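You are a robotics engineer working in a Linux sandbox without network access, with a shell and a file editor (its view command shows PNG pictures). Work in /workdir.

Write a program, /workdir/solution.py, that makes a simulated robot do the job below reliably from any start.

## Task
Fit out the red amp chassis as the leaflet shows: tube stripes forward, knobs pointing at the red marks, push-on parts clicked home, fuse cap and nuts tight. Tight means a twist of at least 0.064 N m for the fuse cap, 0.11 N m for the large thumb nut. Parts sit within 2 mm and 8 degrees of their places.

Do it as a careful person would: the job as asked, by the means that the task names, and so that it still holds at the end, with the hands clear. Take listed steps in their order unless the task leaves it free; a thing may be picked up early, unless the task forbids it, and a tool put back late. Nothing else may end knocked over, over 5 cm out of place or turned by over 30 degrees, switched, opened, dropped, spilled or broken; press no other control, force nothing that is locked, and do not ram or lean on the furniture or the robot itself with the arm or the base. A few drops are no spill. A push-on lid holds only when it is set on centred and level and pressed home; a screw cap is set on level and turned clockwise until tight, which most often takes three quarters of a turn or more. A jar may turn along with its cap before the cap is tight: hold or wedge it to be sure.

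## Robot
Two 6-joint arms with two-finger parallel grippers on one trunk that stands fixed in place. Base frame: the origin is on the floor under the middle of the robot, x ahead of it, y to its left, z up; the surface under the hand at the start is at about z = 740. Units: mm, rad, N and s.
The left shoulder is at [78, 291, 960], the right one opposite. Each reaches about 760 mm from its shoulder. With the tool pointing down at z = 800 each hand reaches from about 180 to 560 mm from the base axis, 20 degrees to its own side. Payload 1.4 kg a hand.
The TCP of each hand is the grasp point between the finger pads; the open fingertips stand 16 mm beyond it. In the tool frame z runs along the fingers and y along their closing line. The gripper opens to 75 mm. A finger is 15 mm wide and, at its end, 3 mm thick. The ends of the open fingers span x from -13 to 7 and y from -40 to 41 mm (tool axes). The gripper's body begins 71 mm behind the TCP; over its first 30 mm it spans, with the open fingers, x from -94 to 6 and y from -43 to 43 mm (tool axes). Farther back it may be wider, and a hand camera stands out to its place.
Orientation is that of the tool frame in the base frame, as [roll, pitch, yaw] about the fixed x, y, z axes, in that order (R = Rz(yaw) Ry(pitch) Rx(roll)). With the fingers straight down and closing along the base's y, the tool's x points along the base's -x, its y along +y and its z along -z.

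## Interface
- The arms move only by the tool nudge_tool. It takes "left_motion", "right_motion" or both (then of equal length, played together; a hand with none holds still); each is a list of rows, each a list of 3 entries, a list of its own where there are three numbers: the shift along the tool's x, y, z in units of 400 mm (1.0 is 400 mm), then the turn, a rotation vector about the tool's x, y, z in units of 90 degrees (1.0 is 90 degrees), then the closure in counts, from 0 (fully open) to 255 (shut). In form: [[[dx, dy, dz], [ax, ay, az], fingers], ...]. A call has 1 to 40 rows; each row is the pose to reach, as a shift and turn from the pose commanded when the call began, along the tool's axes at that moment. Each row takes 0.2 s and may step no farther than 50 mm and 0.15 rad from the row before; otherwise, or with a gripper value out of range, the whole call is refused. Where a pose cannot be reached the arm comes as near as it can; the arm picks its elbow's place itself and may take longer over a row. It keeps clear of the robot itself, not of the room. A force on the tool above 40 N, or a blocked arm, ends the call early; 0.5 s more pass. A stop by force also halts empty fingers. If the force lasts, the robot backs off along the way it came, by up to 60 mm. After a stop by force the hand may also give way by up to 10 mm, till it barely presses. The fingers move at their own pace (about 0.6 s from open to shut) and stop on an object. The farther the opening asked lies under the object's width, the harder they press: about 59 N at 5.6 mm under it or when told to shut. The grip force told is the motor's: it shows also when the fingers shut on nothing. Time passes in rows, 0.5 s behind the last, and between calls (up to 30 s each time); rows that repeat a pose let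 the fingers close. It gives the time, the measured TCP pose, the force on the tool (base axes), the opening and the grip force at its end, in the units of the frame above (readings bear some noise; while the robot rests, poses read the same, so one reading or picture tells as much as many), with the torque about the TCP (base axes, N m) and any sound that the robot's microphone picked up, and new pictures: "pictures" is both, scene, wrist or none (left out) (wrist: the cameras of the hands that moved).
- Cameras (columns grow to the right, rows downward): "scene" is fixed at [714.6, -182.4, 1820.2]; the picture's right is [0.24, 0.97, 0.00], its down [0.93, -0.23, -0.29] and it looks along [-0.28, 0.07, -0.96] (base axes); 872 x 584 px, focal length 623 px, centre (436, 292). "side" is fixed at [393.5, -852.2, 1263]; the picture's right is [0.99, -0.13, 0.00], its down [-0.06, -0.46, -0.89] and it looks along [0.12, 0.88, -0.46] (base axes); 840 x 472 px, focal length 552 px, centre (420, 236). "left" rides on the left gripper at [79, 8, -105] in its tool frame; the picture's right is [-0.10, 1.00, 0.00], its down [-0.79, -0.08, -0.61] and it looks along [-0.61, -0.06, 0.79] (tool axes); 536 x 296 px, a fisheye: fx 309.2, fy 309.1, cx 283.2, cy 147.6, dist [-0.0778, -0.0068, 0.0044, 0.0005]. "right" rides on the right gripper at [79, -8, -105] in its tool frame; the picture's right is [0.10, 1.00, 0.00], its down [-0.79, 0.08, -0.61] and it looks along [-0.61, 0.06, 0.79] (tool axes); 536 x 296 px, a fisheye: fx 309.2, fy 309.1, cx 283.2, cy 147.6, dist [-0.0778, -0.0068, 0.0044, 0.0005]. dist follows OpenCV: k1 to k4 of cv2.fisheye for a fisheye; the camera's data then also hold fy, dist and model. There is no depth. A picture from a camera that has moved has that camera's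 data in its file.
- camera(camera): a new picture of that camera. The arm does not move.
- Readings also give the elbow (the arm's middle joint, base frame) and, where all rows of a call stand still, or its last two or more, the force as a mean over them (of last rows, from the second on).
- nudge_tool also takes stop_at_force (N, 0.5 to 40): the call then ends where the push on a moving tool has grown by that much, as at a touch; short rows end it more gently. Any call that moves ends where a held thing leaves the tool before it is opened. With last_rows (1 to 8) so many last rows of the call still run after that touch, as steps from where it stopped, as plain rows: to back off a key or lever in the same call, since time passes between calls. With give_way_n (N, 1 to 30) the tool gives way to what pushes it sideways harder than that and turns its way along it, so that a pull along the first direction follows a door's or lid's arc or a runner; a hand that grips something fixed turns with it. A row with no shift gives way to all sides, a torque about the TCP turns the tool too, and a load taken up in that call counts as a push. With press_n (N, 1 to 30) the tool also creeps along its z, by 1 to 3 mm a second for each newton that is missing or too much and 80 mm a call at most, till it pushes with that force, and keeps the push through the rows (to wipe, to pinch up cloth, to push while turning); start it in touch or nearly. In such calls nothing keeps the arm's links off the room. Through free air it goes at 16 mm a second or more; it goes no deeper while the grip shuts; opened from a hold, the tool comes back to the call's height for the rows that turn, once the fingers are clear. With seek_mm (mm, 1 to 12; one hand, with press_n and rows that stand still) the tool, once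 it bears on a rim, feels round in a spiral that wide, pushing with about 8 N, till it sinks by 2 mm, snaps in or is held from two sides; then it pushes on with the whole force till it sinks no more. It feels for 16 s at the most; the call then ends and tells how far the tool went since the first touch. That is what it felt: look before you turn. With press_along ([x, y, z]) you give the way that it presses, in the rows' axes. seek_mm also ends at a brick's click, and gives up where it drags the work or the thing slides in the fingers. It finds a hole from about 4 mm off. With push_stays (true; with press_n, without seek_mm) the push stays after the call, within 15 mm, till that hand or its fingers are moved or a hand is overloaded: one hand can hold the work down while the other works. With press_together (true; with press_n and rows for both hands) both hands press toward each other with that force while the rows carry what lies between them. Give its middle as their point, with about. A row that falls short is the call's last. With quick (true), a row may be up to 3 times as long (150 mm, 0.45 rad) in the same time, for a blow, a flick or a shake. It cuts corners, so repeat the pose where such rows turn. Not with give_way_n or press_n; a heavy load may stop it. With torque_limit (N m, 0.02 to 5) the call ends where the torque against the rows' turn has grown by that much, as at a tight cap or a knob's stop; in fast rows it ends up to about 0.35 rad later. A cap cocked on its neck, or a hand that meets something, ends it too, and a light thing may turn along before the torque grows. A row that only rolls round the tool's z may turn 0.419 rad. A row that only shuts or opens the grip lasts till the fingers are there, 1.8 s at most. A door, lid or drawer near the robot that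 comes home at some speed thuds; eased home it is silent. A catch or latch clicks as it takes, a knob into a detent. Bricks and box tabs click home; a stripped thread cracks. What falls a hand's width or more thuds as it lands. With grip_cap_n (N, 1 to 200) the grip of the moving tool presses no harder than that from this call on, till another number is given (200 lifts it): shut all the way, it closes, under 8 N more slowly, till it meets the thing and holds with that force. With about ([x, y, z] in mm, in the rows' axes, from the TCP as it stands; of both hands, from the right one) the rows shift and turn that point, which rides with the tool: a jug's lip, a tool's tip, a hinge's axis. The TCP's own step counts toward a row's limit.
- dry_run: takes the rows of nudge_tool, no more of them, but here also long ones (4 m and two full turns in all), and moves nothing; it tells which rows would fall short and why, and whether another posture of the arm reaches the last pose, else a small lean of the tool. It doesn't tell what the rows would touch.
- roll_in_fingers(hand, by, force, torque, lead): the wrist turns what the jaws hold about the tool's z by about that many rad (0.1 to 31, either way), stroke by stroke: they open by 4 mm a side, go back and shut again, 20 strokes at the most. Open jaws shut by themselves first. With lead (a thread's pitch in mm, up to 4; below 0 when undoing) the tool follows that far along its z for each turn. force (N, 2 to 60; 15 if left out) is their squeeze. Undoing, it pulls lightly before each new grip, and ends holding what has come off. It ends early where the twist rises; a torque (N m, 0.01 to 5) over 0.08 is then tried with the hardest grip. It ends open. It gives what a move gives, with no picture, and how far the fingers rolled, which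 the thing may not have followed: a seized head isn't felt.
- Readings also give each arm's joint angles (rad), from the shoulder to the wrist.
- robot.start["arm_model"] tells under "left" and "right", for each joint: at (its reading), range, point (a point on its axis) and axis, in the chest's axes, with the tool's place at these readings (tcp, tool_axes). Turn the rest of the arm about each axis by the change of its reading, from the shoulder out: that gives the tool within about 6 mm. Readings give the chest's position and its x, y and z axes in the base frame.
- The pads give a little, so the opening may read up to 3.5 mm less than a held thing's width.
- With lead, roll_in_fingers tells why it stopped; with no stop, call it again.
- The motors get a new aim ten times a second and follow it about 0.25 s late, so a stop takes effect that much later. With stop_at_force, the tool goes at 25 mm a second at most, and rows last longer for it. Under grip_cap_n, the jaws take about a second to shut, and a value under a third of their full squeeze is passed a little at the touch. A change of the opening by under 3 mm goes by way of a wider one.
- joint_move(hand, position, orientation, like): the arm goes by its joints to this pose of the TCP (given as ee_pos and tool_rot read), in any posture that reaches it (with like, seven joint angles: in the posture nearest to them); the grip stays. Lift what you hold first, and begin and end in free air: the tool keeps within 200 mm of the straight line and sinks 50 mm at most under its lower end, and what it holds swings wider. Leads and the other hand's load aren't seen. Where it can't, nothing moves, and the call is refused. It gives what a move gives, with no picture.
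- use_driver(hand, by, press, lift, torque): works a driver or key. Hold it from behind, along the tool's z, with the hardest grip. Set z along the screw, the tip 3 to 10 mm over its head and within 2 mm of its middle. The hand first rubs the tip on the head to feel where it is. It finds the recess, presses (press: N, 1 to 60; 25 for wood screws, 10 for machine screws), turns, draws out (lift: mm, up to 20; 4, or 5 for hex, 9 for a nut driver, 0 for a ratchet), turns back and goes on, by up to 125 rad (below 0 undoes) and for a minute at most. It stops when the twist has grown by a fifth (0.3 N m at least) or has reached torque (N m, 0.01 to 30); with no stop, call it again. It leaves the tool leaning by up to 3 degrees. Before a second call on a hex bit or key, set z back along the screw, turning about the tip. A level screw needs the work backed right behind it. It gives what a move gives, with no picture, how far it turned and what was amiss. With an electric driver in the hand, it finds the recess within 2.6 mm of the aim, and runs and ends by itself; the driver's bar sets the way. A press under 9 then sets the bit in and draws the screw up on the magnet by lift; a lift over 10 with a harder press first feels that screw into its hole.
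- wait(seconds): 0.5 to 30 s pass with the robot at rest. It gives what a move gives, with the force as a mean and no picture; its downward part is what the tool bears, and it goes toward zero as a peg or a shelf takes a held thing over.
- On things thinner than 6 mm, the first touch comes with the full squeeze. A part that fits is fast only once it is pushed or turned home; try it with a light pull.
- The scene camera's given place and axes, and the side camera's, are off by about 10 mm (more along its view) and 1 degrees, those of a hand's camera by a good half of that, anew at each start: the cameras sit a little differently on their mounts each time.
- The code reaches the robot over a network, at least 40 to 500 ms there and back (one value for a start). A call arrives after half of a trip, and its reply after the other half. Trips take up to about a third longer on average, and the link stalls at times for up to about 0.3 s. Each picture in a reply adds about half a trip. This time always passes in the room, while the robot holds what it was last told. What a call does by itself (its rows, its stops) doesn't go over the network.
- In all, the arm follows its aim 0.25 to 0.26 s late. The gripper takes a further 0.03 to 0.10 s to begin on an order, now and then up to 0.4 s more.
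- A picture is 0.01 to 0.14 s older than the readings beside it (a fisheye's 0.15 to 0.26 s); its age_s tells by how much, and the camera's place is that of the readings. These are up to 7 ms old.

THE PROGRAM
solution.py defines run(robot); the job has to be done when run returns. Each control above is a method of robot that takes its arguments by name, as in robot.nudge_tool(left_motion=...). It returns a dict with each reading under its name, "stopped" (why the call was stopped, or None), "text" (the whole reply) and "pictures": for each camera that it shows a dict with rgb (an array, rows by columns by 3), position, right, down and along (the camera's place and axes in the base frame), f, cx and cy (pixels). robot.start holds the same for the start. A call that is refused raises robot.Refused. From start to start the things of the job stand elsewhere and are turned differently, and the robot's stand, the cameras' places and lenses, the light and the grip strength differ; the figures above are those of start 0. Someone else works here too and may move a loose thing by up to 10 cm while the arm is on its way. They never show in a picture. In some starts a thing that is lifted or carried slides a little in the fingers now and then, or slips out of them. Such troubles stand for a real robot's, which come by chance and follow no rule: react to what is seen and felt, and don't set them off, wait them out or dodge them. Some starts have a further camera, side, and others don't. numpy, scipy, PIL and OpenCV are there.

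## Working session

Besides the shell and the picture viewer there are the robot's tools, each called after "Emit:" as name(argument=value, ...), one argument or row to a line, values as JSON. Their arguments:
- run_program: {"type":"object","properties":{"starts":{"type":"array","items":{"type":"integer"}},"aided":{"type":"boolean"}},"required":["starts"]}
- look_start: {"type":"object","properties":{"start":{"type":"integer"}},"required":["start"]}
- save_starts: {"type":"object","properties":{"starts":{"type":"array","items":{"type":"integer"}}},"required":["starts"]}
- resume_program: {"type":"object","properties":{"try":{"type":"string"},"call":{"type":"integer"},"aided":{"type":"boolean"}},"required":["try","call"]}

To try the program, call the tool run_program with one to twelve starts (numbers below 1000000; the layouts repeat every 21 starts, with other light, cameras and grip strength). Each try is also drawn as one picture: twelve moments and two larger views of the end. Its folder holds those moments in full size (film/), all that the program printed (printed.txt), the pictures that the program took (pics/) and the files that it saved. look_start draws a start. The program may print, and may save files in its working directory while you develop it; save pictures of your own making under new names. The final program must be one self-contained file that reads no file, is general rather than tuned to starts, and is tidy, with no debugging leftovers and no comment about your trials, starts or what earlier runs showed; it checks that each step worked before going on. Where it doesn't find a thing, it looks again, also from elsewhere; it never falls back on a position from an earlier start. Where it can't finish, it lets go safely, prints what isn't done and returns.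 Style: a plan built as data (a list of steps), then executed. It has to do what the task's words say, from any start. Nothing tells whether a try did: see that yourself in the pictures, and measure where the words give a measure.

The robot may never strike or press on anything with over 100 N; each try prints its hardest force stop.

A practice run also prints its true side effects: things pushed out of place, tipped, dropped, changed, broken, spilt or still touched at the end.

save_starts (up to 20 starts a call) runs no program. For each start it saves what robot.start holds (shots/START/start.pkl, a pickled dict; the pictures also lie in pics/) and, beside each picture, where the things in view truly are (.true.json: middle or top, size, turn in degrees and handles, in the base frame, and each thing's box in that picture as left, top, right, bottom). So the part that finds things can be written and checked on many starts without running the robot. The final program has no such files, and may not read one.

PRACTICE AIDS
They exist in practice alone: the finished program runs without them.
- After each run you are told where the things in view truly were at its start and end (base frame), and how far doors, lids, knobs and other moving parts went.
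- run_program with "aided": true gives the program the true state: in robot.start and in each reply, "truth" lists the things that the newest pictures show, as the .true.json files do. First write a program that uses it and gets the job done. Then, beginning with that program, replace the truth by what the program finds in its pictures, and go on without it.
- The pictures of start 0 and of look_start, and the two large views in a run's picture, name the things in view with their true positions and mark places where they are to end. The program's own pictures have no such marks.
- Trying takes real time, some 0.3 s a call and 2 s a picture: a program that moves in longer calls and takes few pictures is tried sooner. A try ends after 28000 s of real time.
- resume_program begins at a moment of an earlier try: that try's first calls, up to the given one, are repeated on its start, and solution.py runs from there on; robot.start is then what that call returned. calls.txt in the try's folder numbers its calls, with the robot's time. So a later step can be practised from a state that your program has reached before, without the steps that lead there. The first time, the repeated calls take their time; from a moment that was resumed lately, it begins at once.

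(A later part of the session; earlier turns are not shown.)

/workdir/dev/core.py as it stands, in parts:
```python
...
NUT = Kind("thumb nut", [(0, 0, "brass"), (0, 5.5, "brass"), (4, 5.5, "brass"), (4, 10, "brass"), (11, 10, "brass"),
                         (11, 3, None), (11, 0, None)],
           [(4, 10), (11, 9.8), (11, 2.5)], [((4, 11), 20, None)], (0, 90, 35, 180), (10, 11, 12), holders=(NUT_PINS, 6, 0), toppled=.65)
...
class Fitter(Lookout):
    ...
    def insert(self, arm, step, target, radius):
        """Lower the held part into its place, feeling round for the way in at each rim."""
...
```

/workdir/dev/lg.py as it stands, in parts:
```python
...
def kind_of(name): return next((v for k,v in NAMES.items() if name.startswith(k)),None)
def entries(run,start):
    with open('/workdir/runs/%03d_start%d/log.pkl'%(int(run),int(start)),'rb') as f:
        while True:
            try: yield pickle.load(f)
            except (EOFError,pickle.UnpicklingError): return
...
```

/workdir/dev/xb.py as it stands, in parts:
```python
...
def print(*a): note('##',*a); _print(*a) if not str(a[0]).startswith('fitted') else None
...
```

Emit:
run_program(
  starts=[126,127,130,131,134,135,137,140,136,138,139,141],
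  aided=true,
)

```text
start 126: the program ran to its end; ended at 756 s after 271 calls; force stops 0; side effects: none; picture: runs/016_start126/film.png
truly, at the start (base frame, mm): amp chassis middle [510.0, -5.0, 841.0], turned -90.0 degrees; ceramic fuse middle [485.0, -240.0, 765.0], turned -90.0 degrees; tube guard middle [343.0, -5.0, 766.0], turned -90.0 degrees; small preamp tube middle [540.0, 230.0, 780.0], turned -90.0 degrees; tube shield middle [374.0, 413.0, 773.0], turned -136.0 degrees; small preamp tube middle [557.0, 378.0, 768.0], turned 174.0 degrees; tube shield middle [321.0, 141.0, 782.0], turned -153.0 degrees; black power tube middle [640.0, -161.0, 755.0], turned 5.0 degrees; black power tube middle [642.0, -270.0, 783.0], turned -94.0 degrees; brown rectifier tube middle [496.0, -358.0, 766.0], turned 144.0 degrees; pointer knob middle [301.0, 226.0, 759.0], turned -169.0 degrees; pointer knob middle [372.0, 313.0, 759.0], turned 98.0 degrees; pointer knob middle [466.0, 348.0, 759.0], turned -97.0 degrees; green pilot jewel middle [328.0, -357.0, 758.0], turned 44.0 degrees; fuse cap middle [407.0, -220.0, 760.0], turned 52.0 degrees; large thumb nut middle [290.0, -221.0, 745.0], turned 106.0 degrees
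truly, at the end (base frame, mm): amp chassis middle [510.0, -5.0, 841.0], turned -90.0 degrees; ceramic fuse middle [485.0, -240.0, 765.0], turned -90.0 degrees; tube guard middle [500.0, -57.0, 920.0], turned -90.0 degrees; small preamp tube middle [540.0, 230.0, 780.0], turned -90.0 degrees; tube shield middle [374.0, 413.0, 773.0], turned -136.0 degrees; small preamp tube middle [557.0, 378.0, 768.0], turned 174.0 degrees; tube shield middle [321.0, 141.0, 782.0], turned -153.0 degrees; black power tube middle [640.0, -161.0, 755.0], turned 5.0 degrees; black power tube middle [642.0, -270.0, 783.0], turned -94.0 degrees; brown rectifier tube middle [496.0, -358.0, 766.0], turned 144.0 degrees; pointer knob middle [301.0, 226.0, 759.0], turned -169.0 degrees; pointer knob middle [372.0, 313.0, 759.0], turned 98.0 degrees; pointer knob middle [466.0, 348.0, 759.0], turned -97.0 degrees; green pilot jewel middle [328.0, -357.0, 758.0], turned 44.0 degrees; fuse cap middle [407.0, -220.0, 760.0], turned 52.0 degrees; large thumb nut middle [290.0, -221.0, 745.0], turned 106.0 degrees
done [13, 14]
cpu 74 s, 43 pictures, 271 calls, 756 s, 423 MB

start 127: the program ran to its end; ended at 1151 s after 566 calls; force stops 0; side effects: none; picture: runs/016_start127/film.png
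truly, at the start (base frame, mm): amp chassis middle [410.0, -105.0, 841.0], turned -90.0 degrees; ceramic fuse middle [385.0, -340.0, 765.0], turned -90.0 degrees; tube guard middle [243.0, -105.0, 766.0], turned -90.0 degrees; small preamp tube middle [479.0, 157.0, 760.0], turned -162.0 degrees; tube shield middle [309.0, 289.0, 754.0], turned -1.0 degrees; small preamp tube middle [413.0, 267.0, 768.0], turned 160.0 degrees; tube shield middle [224.0, 79.0, 782.0], turned -114.0 degrees; black power tube middle [511.0, -342.0, 792.0], turned 165.0 degrees; black power tube middle [507.0, -423.0, 792.0], turned 55.0 degrees; brown rectifier tube middle [341.0, -447.0, 767.0], turned 68.0 degrees; pointer knob middle [283.0, 124.0, 759.0], turned 22.0 degrees; pointer knob middle [216.0, 146.0, 759.0], turned 154.0 degrees; pointer knob middle [239.0, 274.0, 750.0], turned -113.0 degrees; green pilot jewel middle [402.0, -492.0, 749.0], turned 44.0 degrees; fuse cap middle [290.0, -323.0, 760.0], turned 138.0 degrees; large thumb nut middle [237.0, -328.0, 754.0], turned 158.0 degrees
truly, at the end (base frame, mm): amp chassis middle [409.0, -105.0, 841.0], turned -90.0 degrees; ceramic fuse middle [386.0, -340.0, 765.0], turned -90.0 degrees; tube guard middle [399.0, -155.0, 920.0], turned -91.0 degrees; small preamp tube middle [480.0, 157.0, 760.0], turned -162.0 degrees; tube shield middle [309.0, 289.0, 754.0], turned -1.0 degrees; small preamp tube middle [413.0, 267.0, 768.0], turned 160.0 degrees; tube shield middle [224.0, 79.0, 782.0], turned -114.0 degrees; black power tube middle [512.0, -342.0, 792.0], turned 165.0 degrees; black power tube middle [508.0, -423.0, 792.0], turned 55.0 degrees; brown rectifier tube middle [341.0, -447.0, 767.0], turned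 68.0 degrees; pointer knob middle [284.0, 124.0, 759.0], turned 22.0 degrees; pointer knob middle [216.0, 146.0, 759.0], turned 154.0 degrees; pointer knob middle [239.0, 274.0, 750.0], turned -113.0 degrees; green pilot jewel middle [402.0, -492.0, 749.0], turned 44.0 degrees; fuse cap middle [315.0, -312.0, 758.0], turned 58.0 degrees; large thumb nut middle [398.0, -257.0, 936.0], turned 86.0 degrees
fuse cap: it did not come up in the fingers
fuse cap: it did not come up in the fingers
fuse cap: it did not come up in the fingers
fuse cap: it did not come up in the fingers
fuse cap: it did not come up in the fingers
fuse cap: it did not come up in the fingers
fuse cap: it did not come up in the fingers
fuse cap: it did not come up in the fingers
fuse cap: it did not come up in the fingers
ENDED Overtime()
done [13, 15]
cpu 161 s, 121 pictures, 566 calls, 1151 s, 436 MB

start 130: the program ran to its end; ended at 1073 s after 422 calls; force stops 0; side effects: none; picture: runs/016_start130/film.png
truly, at the start (base frame, mm): amp chassis middle [410.0, 45.0, 841.0], turned -90.0 degrees; ceramic fuse middle [385.0, -190.0, 765.0], turned -90.0 degrees; tube guard middle [243.0, 45.0, 766.0], turned -90.0 degrees; small preamp tube middle [446.0, 308.0, 777.0], turned -178.0 degrees; tube shield middle [447.0, 448.0, 773.0], turned 92.0 degrees; small preamp tube middle [456.0, 389.0, 777.0], turned -156.0 degrees; tube shield middle [317.0, 446.0, 773.0], turned -153.0 degrees; black power tube middle [460.0, -190.0, 794.0], turned -90.0 degrees; black power tube middle [460.0, -265.0, 794.0], turned -90.0 degrees; brown rectifier tube middle [396.0, -310.0, 766.0], turned 125.0 degrees; pointer knob middle [217.0, 275.0, 759.0], turned -125.0 degrees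; pointer knob middle [320.0, 335.0, 759.0], turned -126.0 degrees; pointer knob middle [236.0, 352.0, 759.0], turned 127.0 degrees; green pilot jewel middle [548.0, -157.0, 749.0], turned -13.0 degrees; fuse cap middle [331.0, -246.0, 760.0], turned -84.0 degrees; large thumb nut middle [210.0, -101.0, 754.0], turned 149.0 degrees
truly, at the end (base frame, mm): amp chassis middle [410.0, 45.0, 841.0], turned -90.0 degrees; tube guard middle [243.0, 45.0, 766.0], turned -90.0 degrees; small preamp tube middle [446.0, 308.0, 777.0], turned -178.0 degrees; tube shield middle [447.0, 448.0, 773.0], turned 92.0 degrees; small preamp tube middle [456.0, 389.0, 777.0], turned -156.0 degrees; tube shield middle [317.0, 446.0, 773.0], turned -153.0 degrees; black power tube middle [460.0, -190.0, 794.0], turned -90.0 degrees; black power tube middle [460.0, -265.0, 794.0], turned -90.0 degrees; brown rectifier tube middle [396.0, -310.0, 766.0], turned 126.0 degrees; pointer knob middle [217.0, 275.0, 759.0], turned -125.0 degrees; pointer knob middle [320.0, 335.0, 759.0], turned -126.0 degrees; pointer knob middle [236.0, 352.0, 759.0], turned 127.0 degrees; green pilot jewel middle [548.0, -157.0, 749.0], turned -13.0 degrees; fuse cap middle [342.0, -90.0, 829.0], turned -32.0 degrees; large thumb nut middle [210.0, -101.0, 754.0], turned 149.0 degrees; large thumb nut middle [292.0, -242.0, 754.0], turned 51.0 degrees
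FAILED pilot jewel Lost('cannot find a jewel')
done [10, 12]
cpu 281 s, 121 pictures, 422 calls, 1073 s, 435 MB

start 131: the program ran to its end; ended at 695 s after 286 calls; force stops 0; side effects: none; picture: runs/016_start131/film.png
truly, at the start (base frame, mm): amp chassis middle [410.0, 45.0, 841.0], turned -90.0 degrees; ceramic fuse middle [385.0, -190.0, 765.0], turned -89.0 degrees; tube guard middle [243.0, 45.0, 766.0], turned -90.0 degrees; small preamp tube middle [401.0, 267.0, 777.0], turned -61.0 degrees; tube shield middle [493.0, 358.0, 782.0], turned 138.0 degrees; small preamp tube middle [417.0, 327.0, 777.0], turned -124.0 degrees; tube shield middle [587.0, 358.0, 773.0], turned -59.0 degrees; black power tube middle [580.0, -182.0, 755.0], turned 90.0 degrees; black power tube middle [387.0, -224.0, 764.0], turned -130.0 degrees; brown rectifier tube middle [350.0, -345.0, 758.0], turned 116.0 degrees; pointer knob middle [263.0, 251.0, 759.0], turned -125.0 degrees; pointer knob middle [282.0, 300.0, 759.0], turned -90.0 degrees; pointer knob middle [305.0, 497.0, 750.0], turned -31.0 degrees; green pilot jewel middle [281.0, -111.0, 758.0], turned 176.0 degrees; fuse cap middle [312.0, -152.0, 760.0], turned -19.0 degrees; large thumb nut middle [238.0, -104.0, 754.0], turned -174.0 degrees
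truly, at the end (base frame, mm): amp chassis middle [410.0, 45.0, 841.0], turned -90.0 degrees; ceramic fuse middle [342.0, -90.0, 821.0], turned -5.0 degrees; tube guard middle [243.0, 45.0, 766.0], turned -90.0 degrees; small preamp tube middle [401.0, 267.0, 777.0], turned -61.0 degrees; tube shield middle [493.0, 358.0, 782.0], turned 138.0 degrees; small preamp tube middle [417.0, 327.0, 777.0], turned -124.0 degrees; tube shield middle [587.0, 358.0, 773.0], turned -59.0 degrees; black power tube middle [580.0, -182.0, 755.0], turned 90.0 degrees; black power tube middle [387.0, -224.0, 764.0], turned -130.0 degrees; brown rectifier tube middle [350.0, -345.0, 758.0], turned 116.0 degrees; pointer knob middle [263.0, 251.0, 759.0], turned -125.0 degrees; pointer knob middle [282.0, 300.0, 759.0], turned -90.0 degrees; pointer knob middle [305.0, 497.0, 750.0], turned -31.0 degrees; green pilot jewel middle [342.0, -30.0, 817.0], turned -46.0 degrees; fuse cap middle [342.0, -90.0, 829.0], turned 2.0 degrees; large thumb nut middle [238.0, -104.0, 754.0], turned -174.0 degrees
done [10, 11, 12]
cpu 66 s, 43 pictures, 286 calls, 695 s, 436 MB

start 134: the program ran to its end; ended at 735 s after 364 calls; force stops 0; side effects: none; picture: runs/016_start134/film.png
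truly, at the start (base frame, mm): amp chassis middle [560.0, -5.0, 841.0], turned -90.0 degrees; ceramic fuse middle [535.0, -240.0, 765.0], turned -90.0 degrees; tube guard middle [393.0, -5.0, 766.0], turned -90.0 degrees; small preamp tube middle [621.0, 235.0, 777.0], turned -111.0 degrees; tube shield middle [560.0, 227.0, 782.0], turned -90.0 degrees; small preamp tube middle [587.0, 341.0, 777.0], turned -43.0 degrees; tube shield middle [468.0, 331.0, 782.0], turned -70.0 degrees; black power tube middle [610.0, -240.0, 794.0], turned -90.0 degrees; black power tube middle [661.0, -344.0, 792.0], turned -161.0 degrees; brown rectifier tube middle [565.0, -366.0, 766.0], turned 160.0 degrees; pointer knob middle [366.0, 215.0, 759.0], turned -47.0 degrees; pointer knob middle [509.0, 262.0, 759.0], turned 68.0 degrees; pointer knob middle [420.0, 373.0, 751.0], turned 156.0 degrees; green pilot jewel middle [686.0, -171.0, 749.0], turned 133.0 degrees; fuse cap middle [425.0, -276.0, 760.0], turned 61.0 degrees; large thumb nut middle [360.0, -169.0, 754.0], turned -159.0 degrees
truly, at the end (base frame, mm): amp chassis middle [560.0, -5.0, 841.0], turned -90.0 degrees; ceramic fuse middle [535.0, -240.0, 765.0], turned -90.0 degrees; tube guard middle [393.0, -5.0, 766.0], turned -90.0 degrees; small preamp tube middle [621.0, 235.0, 777.0], turned -111.0 degrees; tube shield middle [560.0, 227.0, 782.0], turned -90.0 degrees; small preamp tube middle [587.0, 341.0, 777.0], turned -43.0 degrees; tube shield middle [468.0, 331.0, 782.0], turned -70.0 degrees; black power tube middle [550.0, -51.0, 849.0], turned -90.0 degrees; black power tube middle [550.0, 3.0, 849.0], turned -91.0 degrees; brown rectifier tube middle [550.0, -108.0, 859.0], turned -90.0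 degrees; pointer knob middle [366.0, 215.0, 759.0], turned -47.0 degrees; pointer knob middle [509.0, 262.0, 759.0], turned 68.0 degrees; pointer knob middle [420.0, 373.0, 751.0], turned 156.0 degrees; green pilot jewel middle [686.0, -171.0, 749.0], turned 133.0 degrees; fuse cap middle [425.0, -276.0, 760.0], turned 61.0 degrees; large thumb nut middle [360.0, -169.0, 754.0], turned -159.0 degrees
rectifier: no clear way for the arm
rectifier: no clear way for the arm
rectifier: no clear way for the arm
done [4, 5, 6]
cpu 109 s, 115 pictures, 364 calls, 735 s, 433 MB

start 135: the program ran to its end; ended at 632 s after 261 calls; force stops 0; side effects: none; picture: runs/016_start135/film.png
truly, at the start (base frame, mm): amp chassis middle [560.0, -5.0, 841.0], turned -90.0 degrees; tube guard middle [393.0, -5.0, 766.0], turned -90.0 degrees; small preamp tube middle [588.0, 265.0, 777.0], turned -86.0 degrees; tube shield middle [736.0, 160.0, 773.0], turned -162.0 degrees; small preamp tube middle [570.0, 332.0, 777.0], turned 27.0 degrees; tube shield middle [484.0, 197.0, 782.0], turned 112.0 degrees; black power tube middle [693.0, -285.0, 783.0], turned -102.0 degrees; black power tube middle [709.0, -324.0, 756.0], turned -109.0 degrees; brown rectifier tube middle [511.0, -345.0, 767.0], turned 57.0 degrees; pointer knob middle [389.0, 194.0, 759.0], turned 84.0 degrees; pointer knob middle [364.0, 248.0, 759.0], turned 13.0 degrees; pointer knob middle [394.0, 318.0, 759.0], turned 10.0 degrees; green pilot jewel middle [716.0, -298.0, 748.0], turned -25.0 degrees; fuse cap middle [437.0, -291.0, 760.0], turned 49.0 degrees; large thumb nut middle [417.0, -217.0, 754.0], turned 142.0 degrees; large thumb nut middle [373.0, -245.0, 754.0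], turned 117.0 degrees
truly, at the end (base frame, mm): amp chassis middle [560.0, -5.0, 841.0], turned -90.0 degrees; tube guard middle [393.0, -5.0, 766.0], turned -90.0 degrees; small preamp tube middle [550.0, 85.0, 838.0], turned -91.0 degrees; tube shield middle [550.0, 133.0, 839.0], turned -145.0 degrees; small preamp tube middle [550.0, 133.0, 839.0], turned -99.0 degrees; tube shield middle [550.0, 85.0, 840.0], turned 104.0 degrees; black power tube middle [693.0, -285.0, 783.0], turned -102.0 degrees; black power tube middle [709.0, -324.0, 756.0], turned -109.0 degrees; brown rectifier tube middle [511.0, -345.0, 767.0], turned 57.0 degrees; pointer knob middle [389.0, 194.0, 759.0], turned 84.0 degrees; pointer knob middle [365.0, 248.0, 759.0], turned 13.0 degrees; pointer knob middle [395.0, 318.0, 759.0], turned 10.0 degrees; green pilot jewel middle [716.0, -298.0, 748.0], turned -25.0 degrees; fuse cap middle [437.0, -291.0, 760.0], turned 49.0 degrees; large thumb nut middle [417.0, -217.0, 754.0], turned 142.0 degrees; large thumb nut middle [373.0, -245.0, 754.0], turned 117.0 degrees
second shield: it does not find its way in
done [0, 1, 2, 3]
cpu 77 s, 65 pictures, 261 calls, 631 s, 432 MB

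start 137: the program ran to its end; ended at 1160 s after 375 calls; force stops 0; side effects: none; picture: runs/016_start137/film.png
truly, at the start (base frame, mm): amp chassis middle [560.0, 45.0, 841.0], turned -90.0 degrees; ceramic fuse middle [535.0, -190.0, 765.0], turned -90.0 degrees; tube guard middle [393.0, 45.0, 766.0], turned -90.0 degrees; small preamp tube middle [540.0, 322.0, 759.0], turned 113.0 degrees; tube shield middle [388.0, 362.0, 782.0], turned -143.0 degrees; small preamp tube middle [586.0, 421.0, 768.0], turned 91.0 degrees; tube shield middle [631.0, 319.0, 782.0], turned -14.0 degrees; black power tube middle [549.0, -155.0, 764.0], turned -104.0 degrees; black power tube middle [681.0, -239.0, 783.0], turned -142.0 degrees; brown rectifier tube middle [462.0, -227.0, 767.0], turned 47.0 degrees; pointer knob middle [354.0, 285.0, 759.0], turned -73.0 degrees; pointer knob middle [482.0, 333.0, 759.0], turned 138.0 degrees; pointer knob middle [337.0, 355.0, 750.0], turned 177.0 degrees; green pilot jewel middle [455.0, -149.0, 758.0], turned 71.0 degrees; fuse cap middle [412.0, -140.0, 760.0], turned -82.0 degrees; large thumb nut middle [372.0, -146.0, 754.0], turned -155.0 degrees
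truly, at the end (base frame, mm): amp chassis middle [560.0, 45.0, 841.0], turned -90.0 degrees; ceramic fuse middle [535.0, -190.0, 765.0], turned -90.0 degrees; tube guard middle [468.0, -133.0, 806.0], turned -143.0 degrees; small preamp tube middle [540.0, 322.0, 759.0], turned 113.0 degrees; tube shield middle [388.0, 362.0, 782.0], turned -143.0 degrees; small preamp tube middle [586.0, 421.0, 768.0], turned 91.0 degrees; tube shield middle [631.0, 319.0, 782.0], turned -14.0 degrees; black power tube middle [549.0, -154.0, 764.0], turned -104.0 degrees; black power tube middle [681.0, -239.0, 783.0], turned -142.0 degrees; brown rectifier tube middle [464.0, -231.0, 767.0], turned 51.0 degrees; pointer knob middle [494.0, 95.0, 817.0], turned -91.0 degrees; pointer knob middle [494.0, 35.0, 817.0], turned -88.0 degrees; pointer knob middle [337.0, 355.0, 750.0], turned 177.0 degrees; green pilot jewel middle [455.0, -149.0, 758.0], turned 71.0 degrees; fuse cap middle [412.0, -140.0, 760.0], turned -82.0 degrees; large thumb nut middle [372.0, -146.0, 754.0], turned -155.0 degrees
second knob: it does not click home
third knob: no way to take the knob
third knob: no way to take the knob
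third knob: stopped in row 1 (right hand): the held thing left the tool; the commanded pose is now the measured one
third knob: stopped in row 23 (right hand): the held thing left the tool; the commanded pose is now the measured one
third knob: it is no longer where it was
third knob: it is no longer where it was
ENDED Overtime()
done [7, 8]
cpu 382 s, 147 pictures, 375 calls, 1160 s, 432 MB

start 140: the program ran to its end; ended at 655 s after 303 calls; force stops 0; side effects: none; picture: runs/016_start140/film.png
truly, at the start (base frame, mm): amp chassis middle [560.0, 95.0, 841.0], turned -90.0 degrees; ceramic fuse middle [535.0, -140.0, 765.0], turned -90.0 degrees; tube guard middle [393.0, 95.0, 766.0], turned -90.0 degrees; small preamp tube middle [619.0, 324.0, 777.0], turned -98.0 degrees; tube shield middle [436.0, 267.0, 782.0], turned 92.0 degrees; small preamp tube middle [601.0, 493.0, 768.0], turned 144.0 degrees; tube shield middle [408.0, 487.0, 773.0], turned -96.0 degrees; black power tube middle [701.0, -129.0, 755.0], turned -83.0 degrees; black power tube middle [610.0, -215.0, 794.0], turned -90.0 degrees; brown rectifier tube middle [421.0, -194.0, 767.0], turned 22.0 degrees; pointer knob middle [384.0, 280.0, 759.0], turned -119.0 degrees; pointer knob middle [473.0, 362.0, 759.0], turned 65.0 degrees; pointer knob middle [490.0, 449.0, 759.0], turned -105.0 degrees; green pilot jewel middle [665.0, -206.0, 758.0], turned -27.0 degrees; fuse cap middle [471.0, -100.0, 760.0], turned 118.0 degrees; large thumb nut middle [384.0, -48.0, 754.0], turned -88.0 degrees
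truly, at the end (base frame, mm): amp chassis middle [560.0, 95.0, 841.0], turned -90.0 degrees; ceramic fuse middle [535.0, -140.0, 765.0], turned -90.0 degrees; tube guard middle [393.0, 95.0, 766.0], turned -90.0 degrees; small preamp tube middle [619.0, 324.0, 777.0], turned -98.0 degrees; tube shield middle [436.0, 267.0, 782.0], turned 92.0 degrees; small preamp tube middle [601.0, 493.0, 768.0], turned 144.0 degrees; tube shield middle [408.0, 487.0, 773.0], turned -96.0 degrees; black power tube middle [550.0, 49.0, 849.0], turned -92.0 degrees; black power tube middle [550.0, 103.0, 849.0], turned -89.0 degrees; brown rectifier tube middle [550.0, -8.0, 859.0], turned -90.0 degrees; pointer knob middle [384.0, 280.0, 759.0], turned -119.0 degrees; pointer knob middle [473.0, 362.0, 759.0], turned 65.0 degrees; pointer knob middle [490.0, 449.0, 759.0], turned -105.0 degrees; green pilot jewel middle [665.0, -206.0, 758.0], turned -27.0 degrees; fuse cap middle [471.0, -100.0, 760.0], turned 118.0 degrees; large thumb nut middle [384.0, -48.0, 754.0], turned -88.0 degrees
done [4, 5, 6]
cpu 105 s, 91 pictures, 303 calls, 654 s, 423 MB

start 136: the program ran to its end; ended at 142 s after 64 calls; force stops 0; side effects: none; picture: runs/016_start136/film.png
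truly, at the start (base frame, mm): amp chassis middle [510.0, -5.0, 841.0], turned -90.0 degrees; ceramic fuse middle [485.0, -240.0, 765.0], turned -90.0 degrees; tube guard middle [343.0, -5.0, 766.0], turned -90.0 degrees; small preamp tube middle [582.0, 195.0, 759.0], turned 47.0 degrees; tube shield middle [402.0, 314.0, 782.0], turned 126.0 degrees; small preamp tube middle [524.0, 260.0, 777.0], turned -19.0 degrees; tube shield middle [586.0, 329.0, 782.0], turned 165.0 degrees; black power tube middle [631.0, -276.0, 783.0], turned 171.0 degrees; black power tube middle [644.0, -337.0, 783.0], turned 3.0 degrees; brown rectifier tube middle [588.0, -439.0, 758.0], turned 121.0 degrees; pointer knob middle [355.0, 180.0, 759.0], turned 40.0 degrees; pointer knob middle [424.0, 206.0, 759.0], turned -134.0 degrees; pointer knob middle [351.0, 274.0, 759.0], turned 112.0 degrees; green pilot jewel middle [524.0, -377.0, 749.0], turned 88.0 degrees; fuse cap middle [428.0, -201.0, 760.0], turned 2.0 degrees; large thumb nut middle [388.0, -185.0, 754.0], turned 94.0 degrees
truly, at the end (base frame, mm): amp chassis middle [510.0, -5.0, 841.0], turned -90.0 degrees; ceramic fuse middle [485.0, -240.0, 765.0], turned -90.0 degrees; tube guard middle [343.0, -5.0, 766.0], turned -90.0 degrees; small preamp tube middle [582.0, 195.0, 759.0], turned 47.0 degrees; tube shield middle [402.0, 314.0, 782.0], turned 126.0 degrees; small preamp tube middle [524.0, 260.0, 777.0], turned -19.0 degrees; tube shield middle [586.0, 329.0, 782.0], turned 165.0 degrees; black power tube middle [631.0, -276.0, 783.0], turned 171.0 degrees; black power tube middle [644.0, -337.0, 783.0], turned 3.0 degrees; brown rectifier tube middle [588.0, -439.0, 758.0], turned 121.0 degrees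; pointer knob middle [355.0, 180.0, 759.0], turned 40.0 degrees; pointer knob middle [424.0, 206.0, 759.0], turned -134.0 degrees; pointer knob middle [351.0, 274.0, 759.0], turned 112.0 degrees; green pilot jewel middle [524.0, -377.0, 749.0], turned 88.0 degrees; fuse cap middle [428.0, -201.0, 760.0], turned 2.0 degrees; large thumb nut middle [388.0, -185.0, 754.0], turned 94.0 degrees
done []
cpu 20 s, 32 pictures, 64 calls, 142 s, 224 MB

start 138: the program ran to its end; ended at 133 s after 62 calls; force stops 0; side effects: none; picture: runs/016_start138/film.png
truly, at the start (base frame, mm): amp chassis middle [510.0, 45.0, 841.0], turned -90.0 degrees; ceramic fuse middle [485.0, -190.0, 765.0], turned -90.0 degrees; tube guard middle [343.0, 45.0, 766.0], turned -90.0 degrees; small preamp tube middle [540.0, 280.0, 780.0], turned -90.0 degrees; tube shield middle [623.0, 439.0, 754.0], turned -15.0 degrees; small preamp tube middle [540.0, 393.0, 777.0], turned -134.0 degrees; tube shield middle [355.0, 437.0, 773.0], turned -157.0 degrees; black power tube middle [650.0, -164.0, 759.0], turned 107.0 degrees; black power tube middle [503.0, -393.0, 755.0], turned 88.0 degrees; brown rectifier tube middle [441.0, -280.0, 767.0], turned 175.0 degrees; pointer knob middle [353.0, 219.0, 759.0], turned 128.0 degrees; pointer knob middle [413.0, 289.0, 759.0], turned -15.0 degrees; pointer knob middle [464.0, 391.0, 759.0], turned -174.0 degrees; green pilot jewel middle [506.0, -420.0, 748.0], turned -32.0 degrees; fuse cap middle [397.0, -153.0, 760.0], turned -167.0 degrees; large thumb nut middle [334.0, -135.0, 754.0], turned 88.0 degrees
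truly, at the end (base frame, mm): amp chassis middle [510.0, 45.0, 841.0], turned -90.0 degrees; ceramic fuse middle [485.0, -190.0, 765.0], turned -90.0 degrees; tube guard middle [343.0, 45.0, 766.0], turned -90.0 degrees; small preamp tube middle [540.0, 280.0, 780.0], turned -90.0 degrees; tube shield middle [623.0, 439.0, 754.0], turned -15.0 degrees; small preamp tube middle [540.0, 393.0, 777.0], turned -134.0 degrees; tube shield middle [355.0, 437.0, 773.0], turned -157.0 degrees; black power tube middle [650.0, -164.0, 759.0], turned 107.0 degrees; black power tube middle [503.0, -393.0, 755.0], turned 88.0 degrees; brown rectifier tube middle [441.0, -280.0, 767.0], turned 175.0 degrees; pointer knob middle [353.0, 219.0, 759.0], turned 128.0 degrees; pointer knob middle [413.0, 289.0, 759.0], turned -15.0 degrees; pointer knob middle [464.0, 391.0, 759.0], turned -174.0 degrees; green pilot jewel middle [506.0, -420.0, 748.0], turned -32.0 degrees; fuse cap middle [397.0, -153.0, 760.0], turned -167.0 degrees; large thumb nut middle [334.0, -135.0, 754.0], turned 88.0 degrees
done []
cpu 21 s, 30 pictures, 62 calls, 132 s, 224 MB

start 139: the program ran to its end; ended at 153 s after 62 calls; force stops 0; side effects: none; picture: runs/016_start139/film.png
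truly, at the start (base frame, mm): amp chassis middle [460.0, 95.0, 841.0], turned -90.0 degrees; ceramic fuse middle [435.0, -140.0, 765.0], turned -90.0 degrees; tube guard middle [293.0, 95.0, 766.0], turned -90.0 degrees; small preamp tube middle [490.0, 330.0, 780.0], turned -90.0 degrees; tube shield middle [556.0, 363.0, 782.0], turned 24.0 degrees; small preamp tube middle [508.0, 415.0, 777.0], turned -150.0 degrees; tube shield middle [610.0, 178.0, 773.0], turned -161.0 degrees; black power tube middle [643.0, -162.0, 755.0], turned -167.0 degrees; black power tube middle [498.0, -292.0, 760.0], turned 174.0 degrees; brown rectifier tube middle [372.0, -366.0, 758.0], turned -130.0 degrees; pointer knob middle [217.0, 276.0, 749.0], turned 138.0 degrees; pointer knob middle [322.0, 332.0, 759.0], turned 161.0 degrees; pointer knob middle [273.0, 366.0, 759.0], turned -14.0 degrees; green pilot jewel middle [260.0, -189.0, 758.0], turned 101.0 degrees; fuse cap middle [342.0, -115.0, 760.0], turned -132.0 degrees; large thumb nut middle [294.0, -126.0, 754.0], turned 27.0 degrees
truly, at the end (base frame, mm): amp chassis middle [460.0, 95.0, 841.0], turned -90.0 degrees; tube guard middle [293.0, 95.0, 766.0], turned -90.0 degrees; small preamp tube middle [490.0, 330.0, 780.0], turned -90.0 degrees; tube shield middle [556.0, 363.0, 782.0], turned 24.0 degrees; small preamp tube middle [508.0, 415.0, 777.0], turned -150.0 degrees; tube shield middle [610.0, 178.0, 773.0], turned -161.0 degrees; black power tube middle [643.0, -162.0, 755.0], turned -167.0 degrees; black power tube middle [498.0, -292.0, 760.0], turned 174.0 degrees; brown rectifier tube middle [372.0, -366.0, 758.0], turned -130.0 degrees; pointer knob middle [217.0, 276.0, 749.0], turned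 138.0 degrees; pointer knob middle [322.0, 332.0, 759.0], turned 161.0 degrees; pointer knob middle [273.0, 366.0, 759.0], turned -14.0 degrees; green pilot jewel middle [260.0, -189.0, 758.0], turned 101.0 degrees; fuse cap middle [342.0, -115.0, 760.0], turned -132.0 degrees; large thumb nut middle [294.0, -126.0, 754.0], turned 27.0 degrees; large thumb nut middle [327.0, -178.0, 754.0], turned -57.0 degrees
done []
cpu 22 s, 30 pictures, 62 calls, 153 s, 224 MB

start 141: the program ran to its end; ended at 135 s after 62 calls; force stops 0; side effects: none; picture: runs/016_start141/film.png
truly, at the start (base frame, mm): amp chassis middle [510.0, -5.0, 841.0], turned -90.0 degrees; ceramic fuse middle [485.0, -240.0, 765.0], turned -90.0 degrees; tube guard middle [343.0, -5.0, 766.0], turned -90.0 degrees; small preamp tube middle [517.0, 221.0, 777.0], turned 89.0 degrees; tube shield middle [462.0, 397.0, 773.0], turned -15.0 degrees; small preamp tube middle [512.0, 314.0, 777.0], turned -130.0 degrees; tube shield middle [341.0, 393.0, 754.0], turned -23.0 degrees; black power tube middle [599.0, -251.0, 792.0], turned -22.0 degrees; black power tube middle [560.0, -315.0, 794.0], turned -90.0 degrees; brown rectifier tube middle [460.0, -240.0, 767.0], turned 19.0 degrees; pointer knob middle [382.0, 173.0, 759.0], turned -11.0 degrees; pointer knob middle [282.0, 213.0, 750.0], turned -156.0 degrees; pointer knob middle [312.0, 303.0, 759.0], turned -148.0 degrees; green pilot jewel middle [429.0, -385.0, 749.0], turned 155.0 degrees; fuse cap middle [419.0, -219.0, 760.0], turned 65.0 degrees; large thumb nut middle [280.0, -215.0, 745.0], turned 124.0 degrees
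truly, at the end (base frame, mm): amp chassis middle [510.0, -5.0, 841.0], turned -90.0 degrees; ceramic fuse middle [485.0, -240.0, 765.0], turned -90.0 degrees; tube guard middle [343.0, -5.0, 766.0], turned -90.0 degrees; small preamp tube middle [517.0, 221.0, 777.0], turned 89.0 degrees; tube shield middle [462.0, 397.0, 773.0], turned -15.0 degrees; small preamp tube middle [512.0, 314.0, 777.0], turned -130.0 degrees; tube shield middle [341.0, 393.0, 754.0], turned -23.0 degrees; black power tube middle [599.0, -251.0, 792.0], turned -22.0 degrees; black power tube middle [560.0, -315.0, 794.0], turned -90.0 degrees; brown rectifier tube middle [460.0, -240.0, 767.0], turned 19.0 degrees; pointer knob middle [382.0, 173.0, 759.0], turned -11.0 degrees; pointer knob middle [282.0, 213.0, 750.0], turned -156.0 degrees; pointer knob middle [312.0, 303.0, 759.0], turned -148.0 degrees; green pilot jewel middle [429.0, -385.0, 749.0], turned 155.0 degrees; fuse cap middle [419.0, -219.0, 760.0], turned 65.0 degrees; large thumb nut middle [280.0, -215.0, 745.0], turned 124.0 degrees
done []
cpu 19 s, 30 pictures, 62 calls, 135 s, 224 MB
```

```bash
cd /workdir; for s in 126 127 130 131; do echo "--$s"; grep -E "span|PULL|light play|SQUEEZE|stopped|heard|height screw|====" runs/016_start$s/trace.txt | sed -E 's/^ *[0-9]+ +[0-9]+s +//; s/ F \[.*\] open/ o/; s/np.float64//g; s/!! [a-z_\/]* //; s/; the commanded.*//; s/height screw/h/; s/xy.*//;s/SQUEEZE/SQ/; s/ grip [0-9]*//' | cut -c1-70 | tr '\n' '|' | cut -c1-2300; echo; grep STROKE runs/016_start$s/trace.txt | awk '{printf "%s/%s/%s ",$6,$8,$10}'; echo; done
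```

```text
--126
==== step 13 guard|==== step 14 first thumb nut|h 4.68 |span 10 -130|light play 3.3|PULL at 0 rise 3.1 o 19.1|light play 3.1|PULL at -129 rise 0.6 o 18.0|SQ 0 T [0.02, 0.02] lag 0.3 open 27.8|SQ 10 T [0.04, 0.06] lag 0.4 open 18.4|SQ 15 T [0.04, 0.03] lag 0.6 open 18.1|SQ 20 T [0.02, 0.02] lag 0.3 open 17.9|SQ 25 T [0.02, 0.04] lag 0.7 open 17.8|SQ 30 T [0.11, 0.02] lag 0.7 open 17.9|SQ 40 T [0.22, 0.02] lag 1.1 open 17.8|SQ 50 T [0.18, 0.05] lag 1.1 open 17.8|SQ 60 T [0.22, 0.06] lag 1.2 open 17.7|PULL at 0 rise 0.6 o 19.1|

0.000/-130/947.3 0.080/-129/947.2 0.050/-130/947.4 0.050/-130/946.3 0.060/-129/948.1 0.020/-130/946.1 0.070/-130/948.1 0.030/-130/946.7 0.050/-130/946.9 0.050/-130/945.6 0.020/-130/947.3 0.030/-130/944.5 0.040/-130/947.0 0.020/-130/946.0 0.050/-129/945.7 -0.010/-129/944.6 0.050/-130/942.9 -0.030/-130/942.8 0.180/-130/943.1 0.130/-130/943.3 
--127
==== step 13 guard|==== step 15 second thumb nut|h 5.54 |span -30 -200|light play 6.4|PULL at 0 rise 5.4 o 18.8|h 5.54 |PULL at -25 rise 0.8 o 18.8|light play 2.9|PULL at 126 rise 0.4 o 18.8|[] stopped in row 3 (right hand): the torque grew by the amount asked|stopped stopped in row 3 (right hand): the torque grew by the amount a|[] stopped in row 3 (right hand): the torque grew by the amount asked|stopped stopped in row 3 (right hand): the torque grew by the amount a|[] stopped in row 3 (right hand): the torque grew by the amount asked|stopped stopped in row 3 (right hand): the torque grew by the amount a|[] stopped in row 3 (right hand): the torque grew by the amount asked|stopped stopped in row 3 (right hand): the torque grew by the amount a|SQ 0 T [-0.03, 0.0] lag 169.0 open 28.0|SQ 10 T [0.04, 0.0] lag 168.7 open 0.0|SQ 15 T [0.01, 0.0] lag 169.1 open 0.1|SQ 20 T [-0.05, 0.0] lag 168.7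 open 0.0|SQ 25 T [-0.01, 0.0] lag 168.9 open 0.0|SQ 30 T [-0.07, 0.02] lag 168.8 open 0.3|SQ 40 T [0.05, 0.04] lag 169.0 open 0.0|SQ 50 T [0.01, 0.02] lag 168.9 open 0.2|SQ 60 T [0.01, 0.02] lag 168.8 open 0.0|PULL at -30 rise 4.0 o 0.2|==== step 12 fuse cap|

0.050/161/949.8 -0.020/126/950.6 0.030/126/944.5 0.000/126/943.8 0.010/126/950.2 0.000/126/949.1 0.050/126/948.8 0.020/126/947.6 -0.020/126/945.8 0.010/126/945.1 0.000/126/952.7 0.010/126/950.9 0.030/126/950.2 0.010/126/954.5 0.010/126/952.5 0.010/126/951.8 -0.050/126/955.3 -0.020/126/953.7 0.010/126/952.2 -0.010/126/951.8 0.030/126/950.2 0.050/126/949.2 0.000/126/948.0 0.000/123/954.2 -0.010/123/956.1 -0.040/122/957.6 -0.010/122/959.9 0.070/121/961.2 0.030/121/963.6 -0.040/120/965.4 
--130
==== step 10 fuse|==== step 11 pilot jewel|==== step 12 fuse cap|h 1.76 |span 10 -60|light play 3.3|PULL at 0 rise 4.4 o 18.3|light play 3.3|PULL at -60 rise 0.4 o 17.8|SQ 0 T [-0.02, 0.05] lag 0.2 open 27.4|SQ 10 T [0.04, 0.2] lag 1.1 open 18.1|SQ 15 T [0.07, 0.23] lag 1.4 open 17.8|SQ 20 T [0.05, 0.32] lag 1.6 open 17.8|SQ 25 T [0.11, 0.35] lag 1.9 open 17.8|SQ 30 T [0.1, 0.46] lag 2.5 open 17.7|SQ 40 T [0.24, 0.44] lag 2.6 open 17.4|SQ 50 T [0.27, 0.56] lag 3.0 open 17.2|SQ 60 T [0.27, 0.56] lag 3.2 open 17.3|PULL at 0 rise 0.5 o 18.3|

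0.060/-60/840.8 0.020/-60/840.8 0.090/-59/840.9 0.050/-60/840.9 0.040/-60/840.3 0.050/-60/840.6 0.040/-59/840.0 0.060/-59/839.3 0.040/-60/839.0 0.050/-60/839.4 0.090/-59/839.4 0.060/-59/838.8 0.110/-60/839.1 0.070/-59/838.6 0.030/-60/839.1 0.240/-59/838.6 0.290/-59/838.5 
--131
==== step 10 fuse|==== step 11 pilot jewel|['heard: snap'] |==== step 12 fuse cap|h 2.55 |span 10 -60|light play 2.8|PULL at 0 rise 4.5 o 18.0|h 2.90 |PULL at -25 rise 0.4 o 18.4|light play 2.7|PULL at -59 rise 0.5 o 18.3|[] stopped in row 12 (right hand): the torque grew by the amount asked|stopped stopped in row 12 (right hand): the torque grew by the amount |SQ 0 T [-0.01, 0.03] lag 0.6 open 27.4|SQ 10 T [0.07, 0.14] lag 1.3 open 18.4|SQ 15 T [0.07, 0.13] lag 1.3 open 17.9|SQ 20 T [0.06, 0.19] lag 1.8 open 17.4|SQ 25 T [0.22, 0.36] lag 2.1 open 17.9|SQ 30 T [0.23, 0.27] lag 2.6 open 17.8|SQ 40 T [0.29, 0.39] lag 2.5 open 17.6|SQ 50 T [0.3, 0.65] lag 3.4 open 17.4|SQ 60 T [0.3, 0.65] lag 3.5 open 17.5|PULL at 0 rise 0.5 o 18.5|

0.030/-59/841.9 0.040/-59/841.2 -0.050/-58/841.4 0.080/-59/840.4 0.060/-60/840.0 0.070/-59/840.3 0.060/-59/839.6 0.030/-59/840.0 0.060/-60/840.6 0.070/-59/839.3 0.060/-60/838.8 0.040/-60/839.3 0.050/-59/839.2 0.040/-59/838.2 0.070/-59/837.8 0.220/-58/837.9 
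```

```bash
cd /workdir && python3 - <<'E'
import sys; sys.path.insert(0,'dev')
from lg import *
for run,s in (16,126),(16,127),(15,112),(15,124):
    print(run,s,[(e['i'],e['n'],t['centre'][2],t['yaw']) for e in entries(run,s) for t in e['truth'] if kind_of(t['name']) is NUT and t['centre'][2]>900 and t['centre'][2]<945][-7:])
E
grep -E "plan carry" runs/016_start126/trace.txt runs/016_start130/trace.txt runs/016_start131/trace.txt | cut -c1-130; grep "screw" runs/016_start126/moves.txt | tail -44 | sed -E 's/ +/ /g; s/.*(screw[^ ]*) rows/\1 /; s/pos\[[^]]*\]//' | sed -n 18,40p | cut -c1-110; ls runs/016_start126/film | tail -4
```

```text
16 126 []
16 127 [(114, 552, 936.0, 86.0), (115, 554, 936.0, 86.0), (116, 556, 936.0, 86.0), (117, 559, 936.0, 86.0), (118, 561, 936.0, 86.0), (119, 563, 936.0, 86.0), (120, 565, 936.0, 86.0)]
15 112 [(196, 653, 931.0, 163.0), (197, 655, 931.0, 163.0), (198, 657, 931.0, 163.0), (199, 659, 931.0, 163.0), (200, 661, 931.0, 163.0), (201, 663, 931.0, 163.0), (202, 665, 931.0, 163.0)]
15 124 [(724, 1788, 935.0, -26.0), (725, 1790, 935.0, -26.0), (726, 1792, 935.0, -26.0), (727, 1794, 935.0, -26.0), (728, 1796, 935.0, -26.0), (729, 1798, 935.0, -26.0), (730, 1799, 935.0, -26.0)]
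runs/016_start126/trace.txt:  74  208s plan carry right cost 0.9 final True width 48 tool pitch 30 to [ -9.6 -51.  914.5] t0
runs/016_start126/trace.txt: 107  292s plan carry left cost 8.4 final True width 20 tool pitch 40 to [ -9.7  50.  925.5] t0
runs/016_start130/trace.txt:  73  185s plan carry right cost 0.4 final True width 6 tool pitch 0 to [ -67.9 -135.2  805. ] t0
runs/016_start130/trace.txt: 272  758s plan carry right cost 5.8 final True width 19 tool pitch 30 to [ -68.  -135.5  818. ] t0
runs/016_start131/trace.txt:  75  202s plan carry right cost 1.3 final True width 6 tool pitch 0 to [ -68.2 -135.1  805. ] t0
runs/016_start131/trace.txt: 100  266s plan carry left cost 2.6 final True width 17 tool pitch 0 to [-68.2 -75.1 807.5] t0
runs/016_start131/trace.txt: 132  348s plan carry right cost 5.8 final True width 19 tool pitch 30 to [ -68.2 -135.2  818. ] t0
screw/open_to 1  F[0.5, -1.1, -0.2] T[0.04, 0.0, 0.01] open27.8 grip0 
screw/safe 10  F[-2.3, 1.7, -1.1] T[-0.01, -0.03, 0.03] open27.8 grip0 
screw/shut 3  F[-1.1, 3.1, -0.8] T[-0.07, -0.06, -0.01] open18.8 grip28 
screw/safe 8  F[1.0, -2.3, 2.3] T[0.03, -0.01, 0.11] open18.8 grip26 
screw/safe 8  F[1.2, -0.8, 1.3] T[-0.06, -0.04, 0.02] open17.9 grip26 
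screw/open_to 1  F[1.3, 0.0, 0.0] T[0.01, 0.01, 0.03] open28.0 grip0 
screw/safe 10  F[-1.8, 1.3, -0.9] T[-0.02, -0.02, -0.03] open28.0 grip0 
screw/shut 3  F[1.0, -0.6, 0.7] T[0.06, 0.09, 0.01] open18.9 grip35 
screw/safe 8  F[4.3, -6.1, 3.7] T[0.04, 0.02, 0.22] open18.5 grip33 
screw/safe 8  F[1.1, -2.1, 1.4] T[0.04, 0.0, 0.02] open17.8 grip34 
screw/open_to 1  F[1.4, -0.9, 1.3] T[0.07, 0.03, 0.05] open27.8 grip0 
screw/safe 10  F[3.1, -2.8, 0.8] T[0.02, 0.05, -0.01] open27.8 grip0 
screw/shut 3  F[0.9, -2.2, 0.9] T[0.06, 0.11, 0.06] open18.9 grip46 
screw/safe 8  F[1.8, -2.6, 0.9] T[0.0, -0.08, 0.18] open18.6 grip45 
screw/safe 8  F[1.7, -2.0, -0.1] T[-0.1, -0.14, 0.05] open17.8 grip40 
screw/open_to 1  F[1.5, -0.7, 0.8] T[0.04, -0.01, 0.03] open28.6 grip0 
screw/safe 10  F[-1.3, 1.1, 0.0] T[-0.01, 0.01, -0.01] open28.6 grip0 
screw/shut 3  F[0.7, -0.2, 0.7] T[-0.01, 0.03, 0.0] open18.5 grip59 
screw/safe 8  F[1.9, -1.2, 1.1] T[-0.05, -0.06, 0.22] open18.1 grip59 
screw/safe 8  F[1.2, -1.3, 0.7] T[-0.07, -0.04, 0.06] open17.7 grip59 
screw/open_to 1  F[-0.7, 0.2, -1.2] T[0.0, 0.03, 0.03] open28.4 grip0 
screw/safe 10  F[5.5, -5.6, 2.1] T[0.04, 0.07, -0.02] open28.4 grip0 
screw/shut 3  F[-1.7, 1.1, 0.7] T[-0.01, -0.07, 0.03] open19.1 grip14 
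08_425s.png
09_540s.png
10_672s.png
11_756s.png
```

```bash
cd /workdir && echo A; awk '/step 12/{f=1} f' runs/016_start127/trace.txt | grep -E "inspected|plan pick|shut|settled|refined pick|##" | head -9 | sed -E 's/ +/ /g' | cut -c1-190; echo B; grep -E "jewel" runs/016_start130/trace.txt | grep -E "inspected|sorted" | sed -E 's/sorted; (missing \[[^]]*\]).*(jewel\[[^;]*).*/\1 \2/; s/ +/ /g' | cut -c1-130 | head -6; echo D; awk '/step 1 /{f=1} f' runs/016_start135/trace.txt | grep -E "====|refined check|height|##|press|snap|plan carry" | sed -E 's/ +/ /g; s/lag.*//' | cut -c1-130 | head -30
```

```text
A
 319 641s inspected fuse cap[-119. -218. 760.5] t0 y8 -> fuse cap[-120.5 -217.7 760.2] t0 y-19 | true-est [ 1.5 -0.3 -0.2] t0 y-132 score 17
 319 641s plan pick right cost 18.5 final True width 19 tool pitch 50 to [ -67.9 -135.3 818. ] t0 grasp at [-3.9 -6.8 19.1] pick pitch 50
 326 657s settled pick 70.1deg [-144.4 -31.5 -213.4]
 327 659s shut 45 N open 0.0
 329 664s ## fuse cap: it did not come up in the fingers
 336 683s inspected fuse cap[-119.6 -217.3 760.1] t0 y-19 -> None
 361 750s inspected fuse cap[-119. -218. 760.5] t0 y-16 -> fuse cap[-119.2 -217.3 760.2] t0 y15 | true-est [ 0.2 -0.7 -0.2] t0 y-132 score 20
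 361 750s plan pick right cost 16.6 final True width 19 tool pitch 30 to [ -69.4 -135.1 818. ] t0 grasp at [-0.8 3.1 23. ] pick pitch 30
 368 766s settled pick 26.0deg [-11. -7.9 -52.1]
B
 60 122s missing [] jewel[-100. -300.7 758.5] t0 y3 9
 92 233s inspected jewel[-100. -300.7 758.5] t0 y3 -> None
 105 264s missing [] jewel[-101. -299.5 758.5] t0 y14 4
 111 297s inspected jewel[-101. -299.5 758.5] t0 y14 -> None
 126 328s missing [] jewel[-100. -301. 758.5] t0 y74 9
 132 358s inspected jewel[-100. -301. 758.5] t0 y74 -> None
D
 96 252s ==== step 1 second preamp tube
 114 295s plan carry left cost 0.0 final True width 21 tool pitch 0 to [-70. 300. 749.] t0
 139 345s plan carry left cost 0.2 final True width 21 tool pitch 10 to [-10. 138. 810.3] t0
 148 367s height insert 5.64 xy [ 2. -1.9]
 150 376s height insert 5.45 xy [ 2.9 -3.6]
 152 384s height insert 3.85 xy [1.4 0.2]
 153 385s !! click/push_home/press ['heard: snap'] 
 153 385s press 4 origin [ -9.8 139.5 808.1] z 843.3 
 161 396s ==== step 2 first shield
 173 426s plan carry left cost 2.8 final True width 27 tool pitch 30 to [-10.1 90.1 806. ] t0
 183 450s height insert 45.67 xy [-0.2 -1.3]
 190 468s height insert 7.03 xy [ 0.5 -1.3]
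 191 470s press 4 origin [-10.1 90.2 811.3] z 870.4 
 192 471s press 8 origin [-10.8 89.8 810.1] z 869.2 
 193 472s press 14 origin [-12.8 90.5 806.7] z 865.8 
 194 473s !! click/push_home/press ['heard: pop'] 
 194 473s press 20 origin [-15.8 92.2 800.7] z 859.9 
 195 474s !! click/push_home/press ['heard: snap'] 
 195 474s press 25 origin [-18.5 93.3 796.4] z 855.5 
 199 479s ==== step 3 second shield
 213 501s plan carry left cost 6.2 final True width 27 tool pitch 50 to [-10.1 138. 806. ] t0
 222 526s height insert 48.80 xy [ 1.5 -1.5]
 229 545s height insert 8.19 xy [ 1.2 -0.9]
 231 553s height insert 8.19 xy [ 1.5 -0.4]
 233 562s height insert 7.89 xy [ 1.1 -1.2]
 233 562s ## second shield: it does not find its way in
 234 563s plan carry left cost 6.2 final True width 27 tool pitch 50 to [-10.1 138. 806. ] t0
 243 584s height insert 48.66 xy [ 1.1 -1.3]
 250 603s height insert 8.43 xy [1.8 0.4]
 252 611s height insert 8.56 xy [1.7 0.5]
```

```bash
cd /workdir && echo E; awk '/step 8 /{f=1} f' runs/016_start137/trace.txt | grep -E "====|inspected|##|plan pick|snap|height" | sed -E 's/ +/ /g; s/lag.*//; s/grasp at.*\] //' | cut -c1-170 | head -24; echo C; grep -B4 "no clear way" runs/016_start134/trace.txt | sed -E 's/ +/ /g' | cut -c1-170 | head -6
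```

```text
E
 96 248s ==== step 8 second knob
 102 265s inspected knob[-202. 239.8 759. ] t0 y20 -> knob[-204.4 241.9 759.1] t0 y20 | true-est [-1.6 -1.9 -0.1] t0 y17 score 14
 102 265s plan pick left cost 0.3 final True width 30 tool pitch 10 to [-64.3 50.4 807. ] t0 pick pitch 10
 119 308s height insert 9.15 xy [ 2.3 -1.5]
 121 317s height insert 9.04 xy [ 2.7 -1.5]
 123 325s height insert 2.47 xy [0.7 0.6]
 129 333s ## second knob: it does not click home
 139 352s height insert 8.87 xy [ 3.3 -2.2]
 143 357s !! click/push_home/press ['heard: snap'] 
 151 371s ==== step 9 third knob
 158 385s inspected knob[-180.5 -82.9 760.6] t104 y-3 -> None
 181 474s inspected knob[-186.1 -76. 759.3] t97 y-175 -> knob[-183. -82.1 761. ] t142 y179 | true-est [117. 72.1 56. ] t0 y2 score 13
 181 474s ## third knob: no way to take the knob
 187 494s inspected knob[-183. -82.1 761. ] t142 y179 -> knob[-183.3 -78.7 760.1] t132 y180 | true-est [117.3 68.7 56.9] t0 y2 score 12
 187 494s ## third knob: no way to take the knob
 193 512s inspected knob[-183.3 -78.7 760.1] t132 y180 -> knob[-183.7 -88. 761.7] t151 y178 | true-est [117.7 78. 55.3] t0 y2 score 13
 193 512s plan pick right cost 21.1 final False width 32 FETCH pick pitch 36
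 202 534s ## third knob: stopped in row 1 (right hand): the held thing left the tool; the commanded pose is now the measured one
 225 624s inspected knob[-106.3 -103.9 759. ] t180 y-147 -> None
 247 713s inspected knob[-147.5 -80.6 759.1] t100 y-162 -> None
 294 854s inspected knob[-118. -105.9 760.5] t146 y-73 -> knob[-121.9 -102.5 759.1] t0 y-153 | true-est [55.9 92.5 57.9] t0 y2 score 7
 294 854s plan pick right cost 20.0 final False width 36 FETCH pick pitch 33
 304 885s ## third knob: stopped in row 23 (right hand): the held thing left the tool; the commanded pose is now the measured one
 341 1017s inspected knob[ -32. -169.3 759.6] t93 y-93 -> knob[ -4.8 -183.4 763.1] t61 y89 | true-est [-61.2 173.4 53.9] t0 y2 score 21
C
 131 290s pic 53 right inspect/look_closely moved 0.0deg 0.0mm chassis [-0. 0.] -0.0
 131 290s refined find rectifier[-233.8 -434.3 761.1] t97 y-177 p0.26/0.05 | true-est [-3.2 0.3 -3.1] t87 y12
 131 290s inspected rectifier[-172.3 -450.8 792.5] t0 y-26 -> rectifier[-233.8 -434.3 761.1] t97 y-177 p0.26/0.05 | true-est [-3.2 0.3 -3.1] t87 y12 score 61
 131 290s plan pick right cost 6.2 final False width 38 tool pitch 50 to [-175. -450. 740.] t0 grasp at [ 0.5 0. 69. ] pick pitch 47
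 132 292s ## rectifier: no clear way for the arm
--
```

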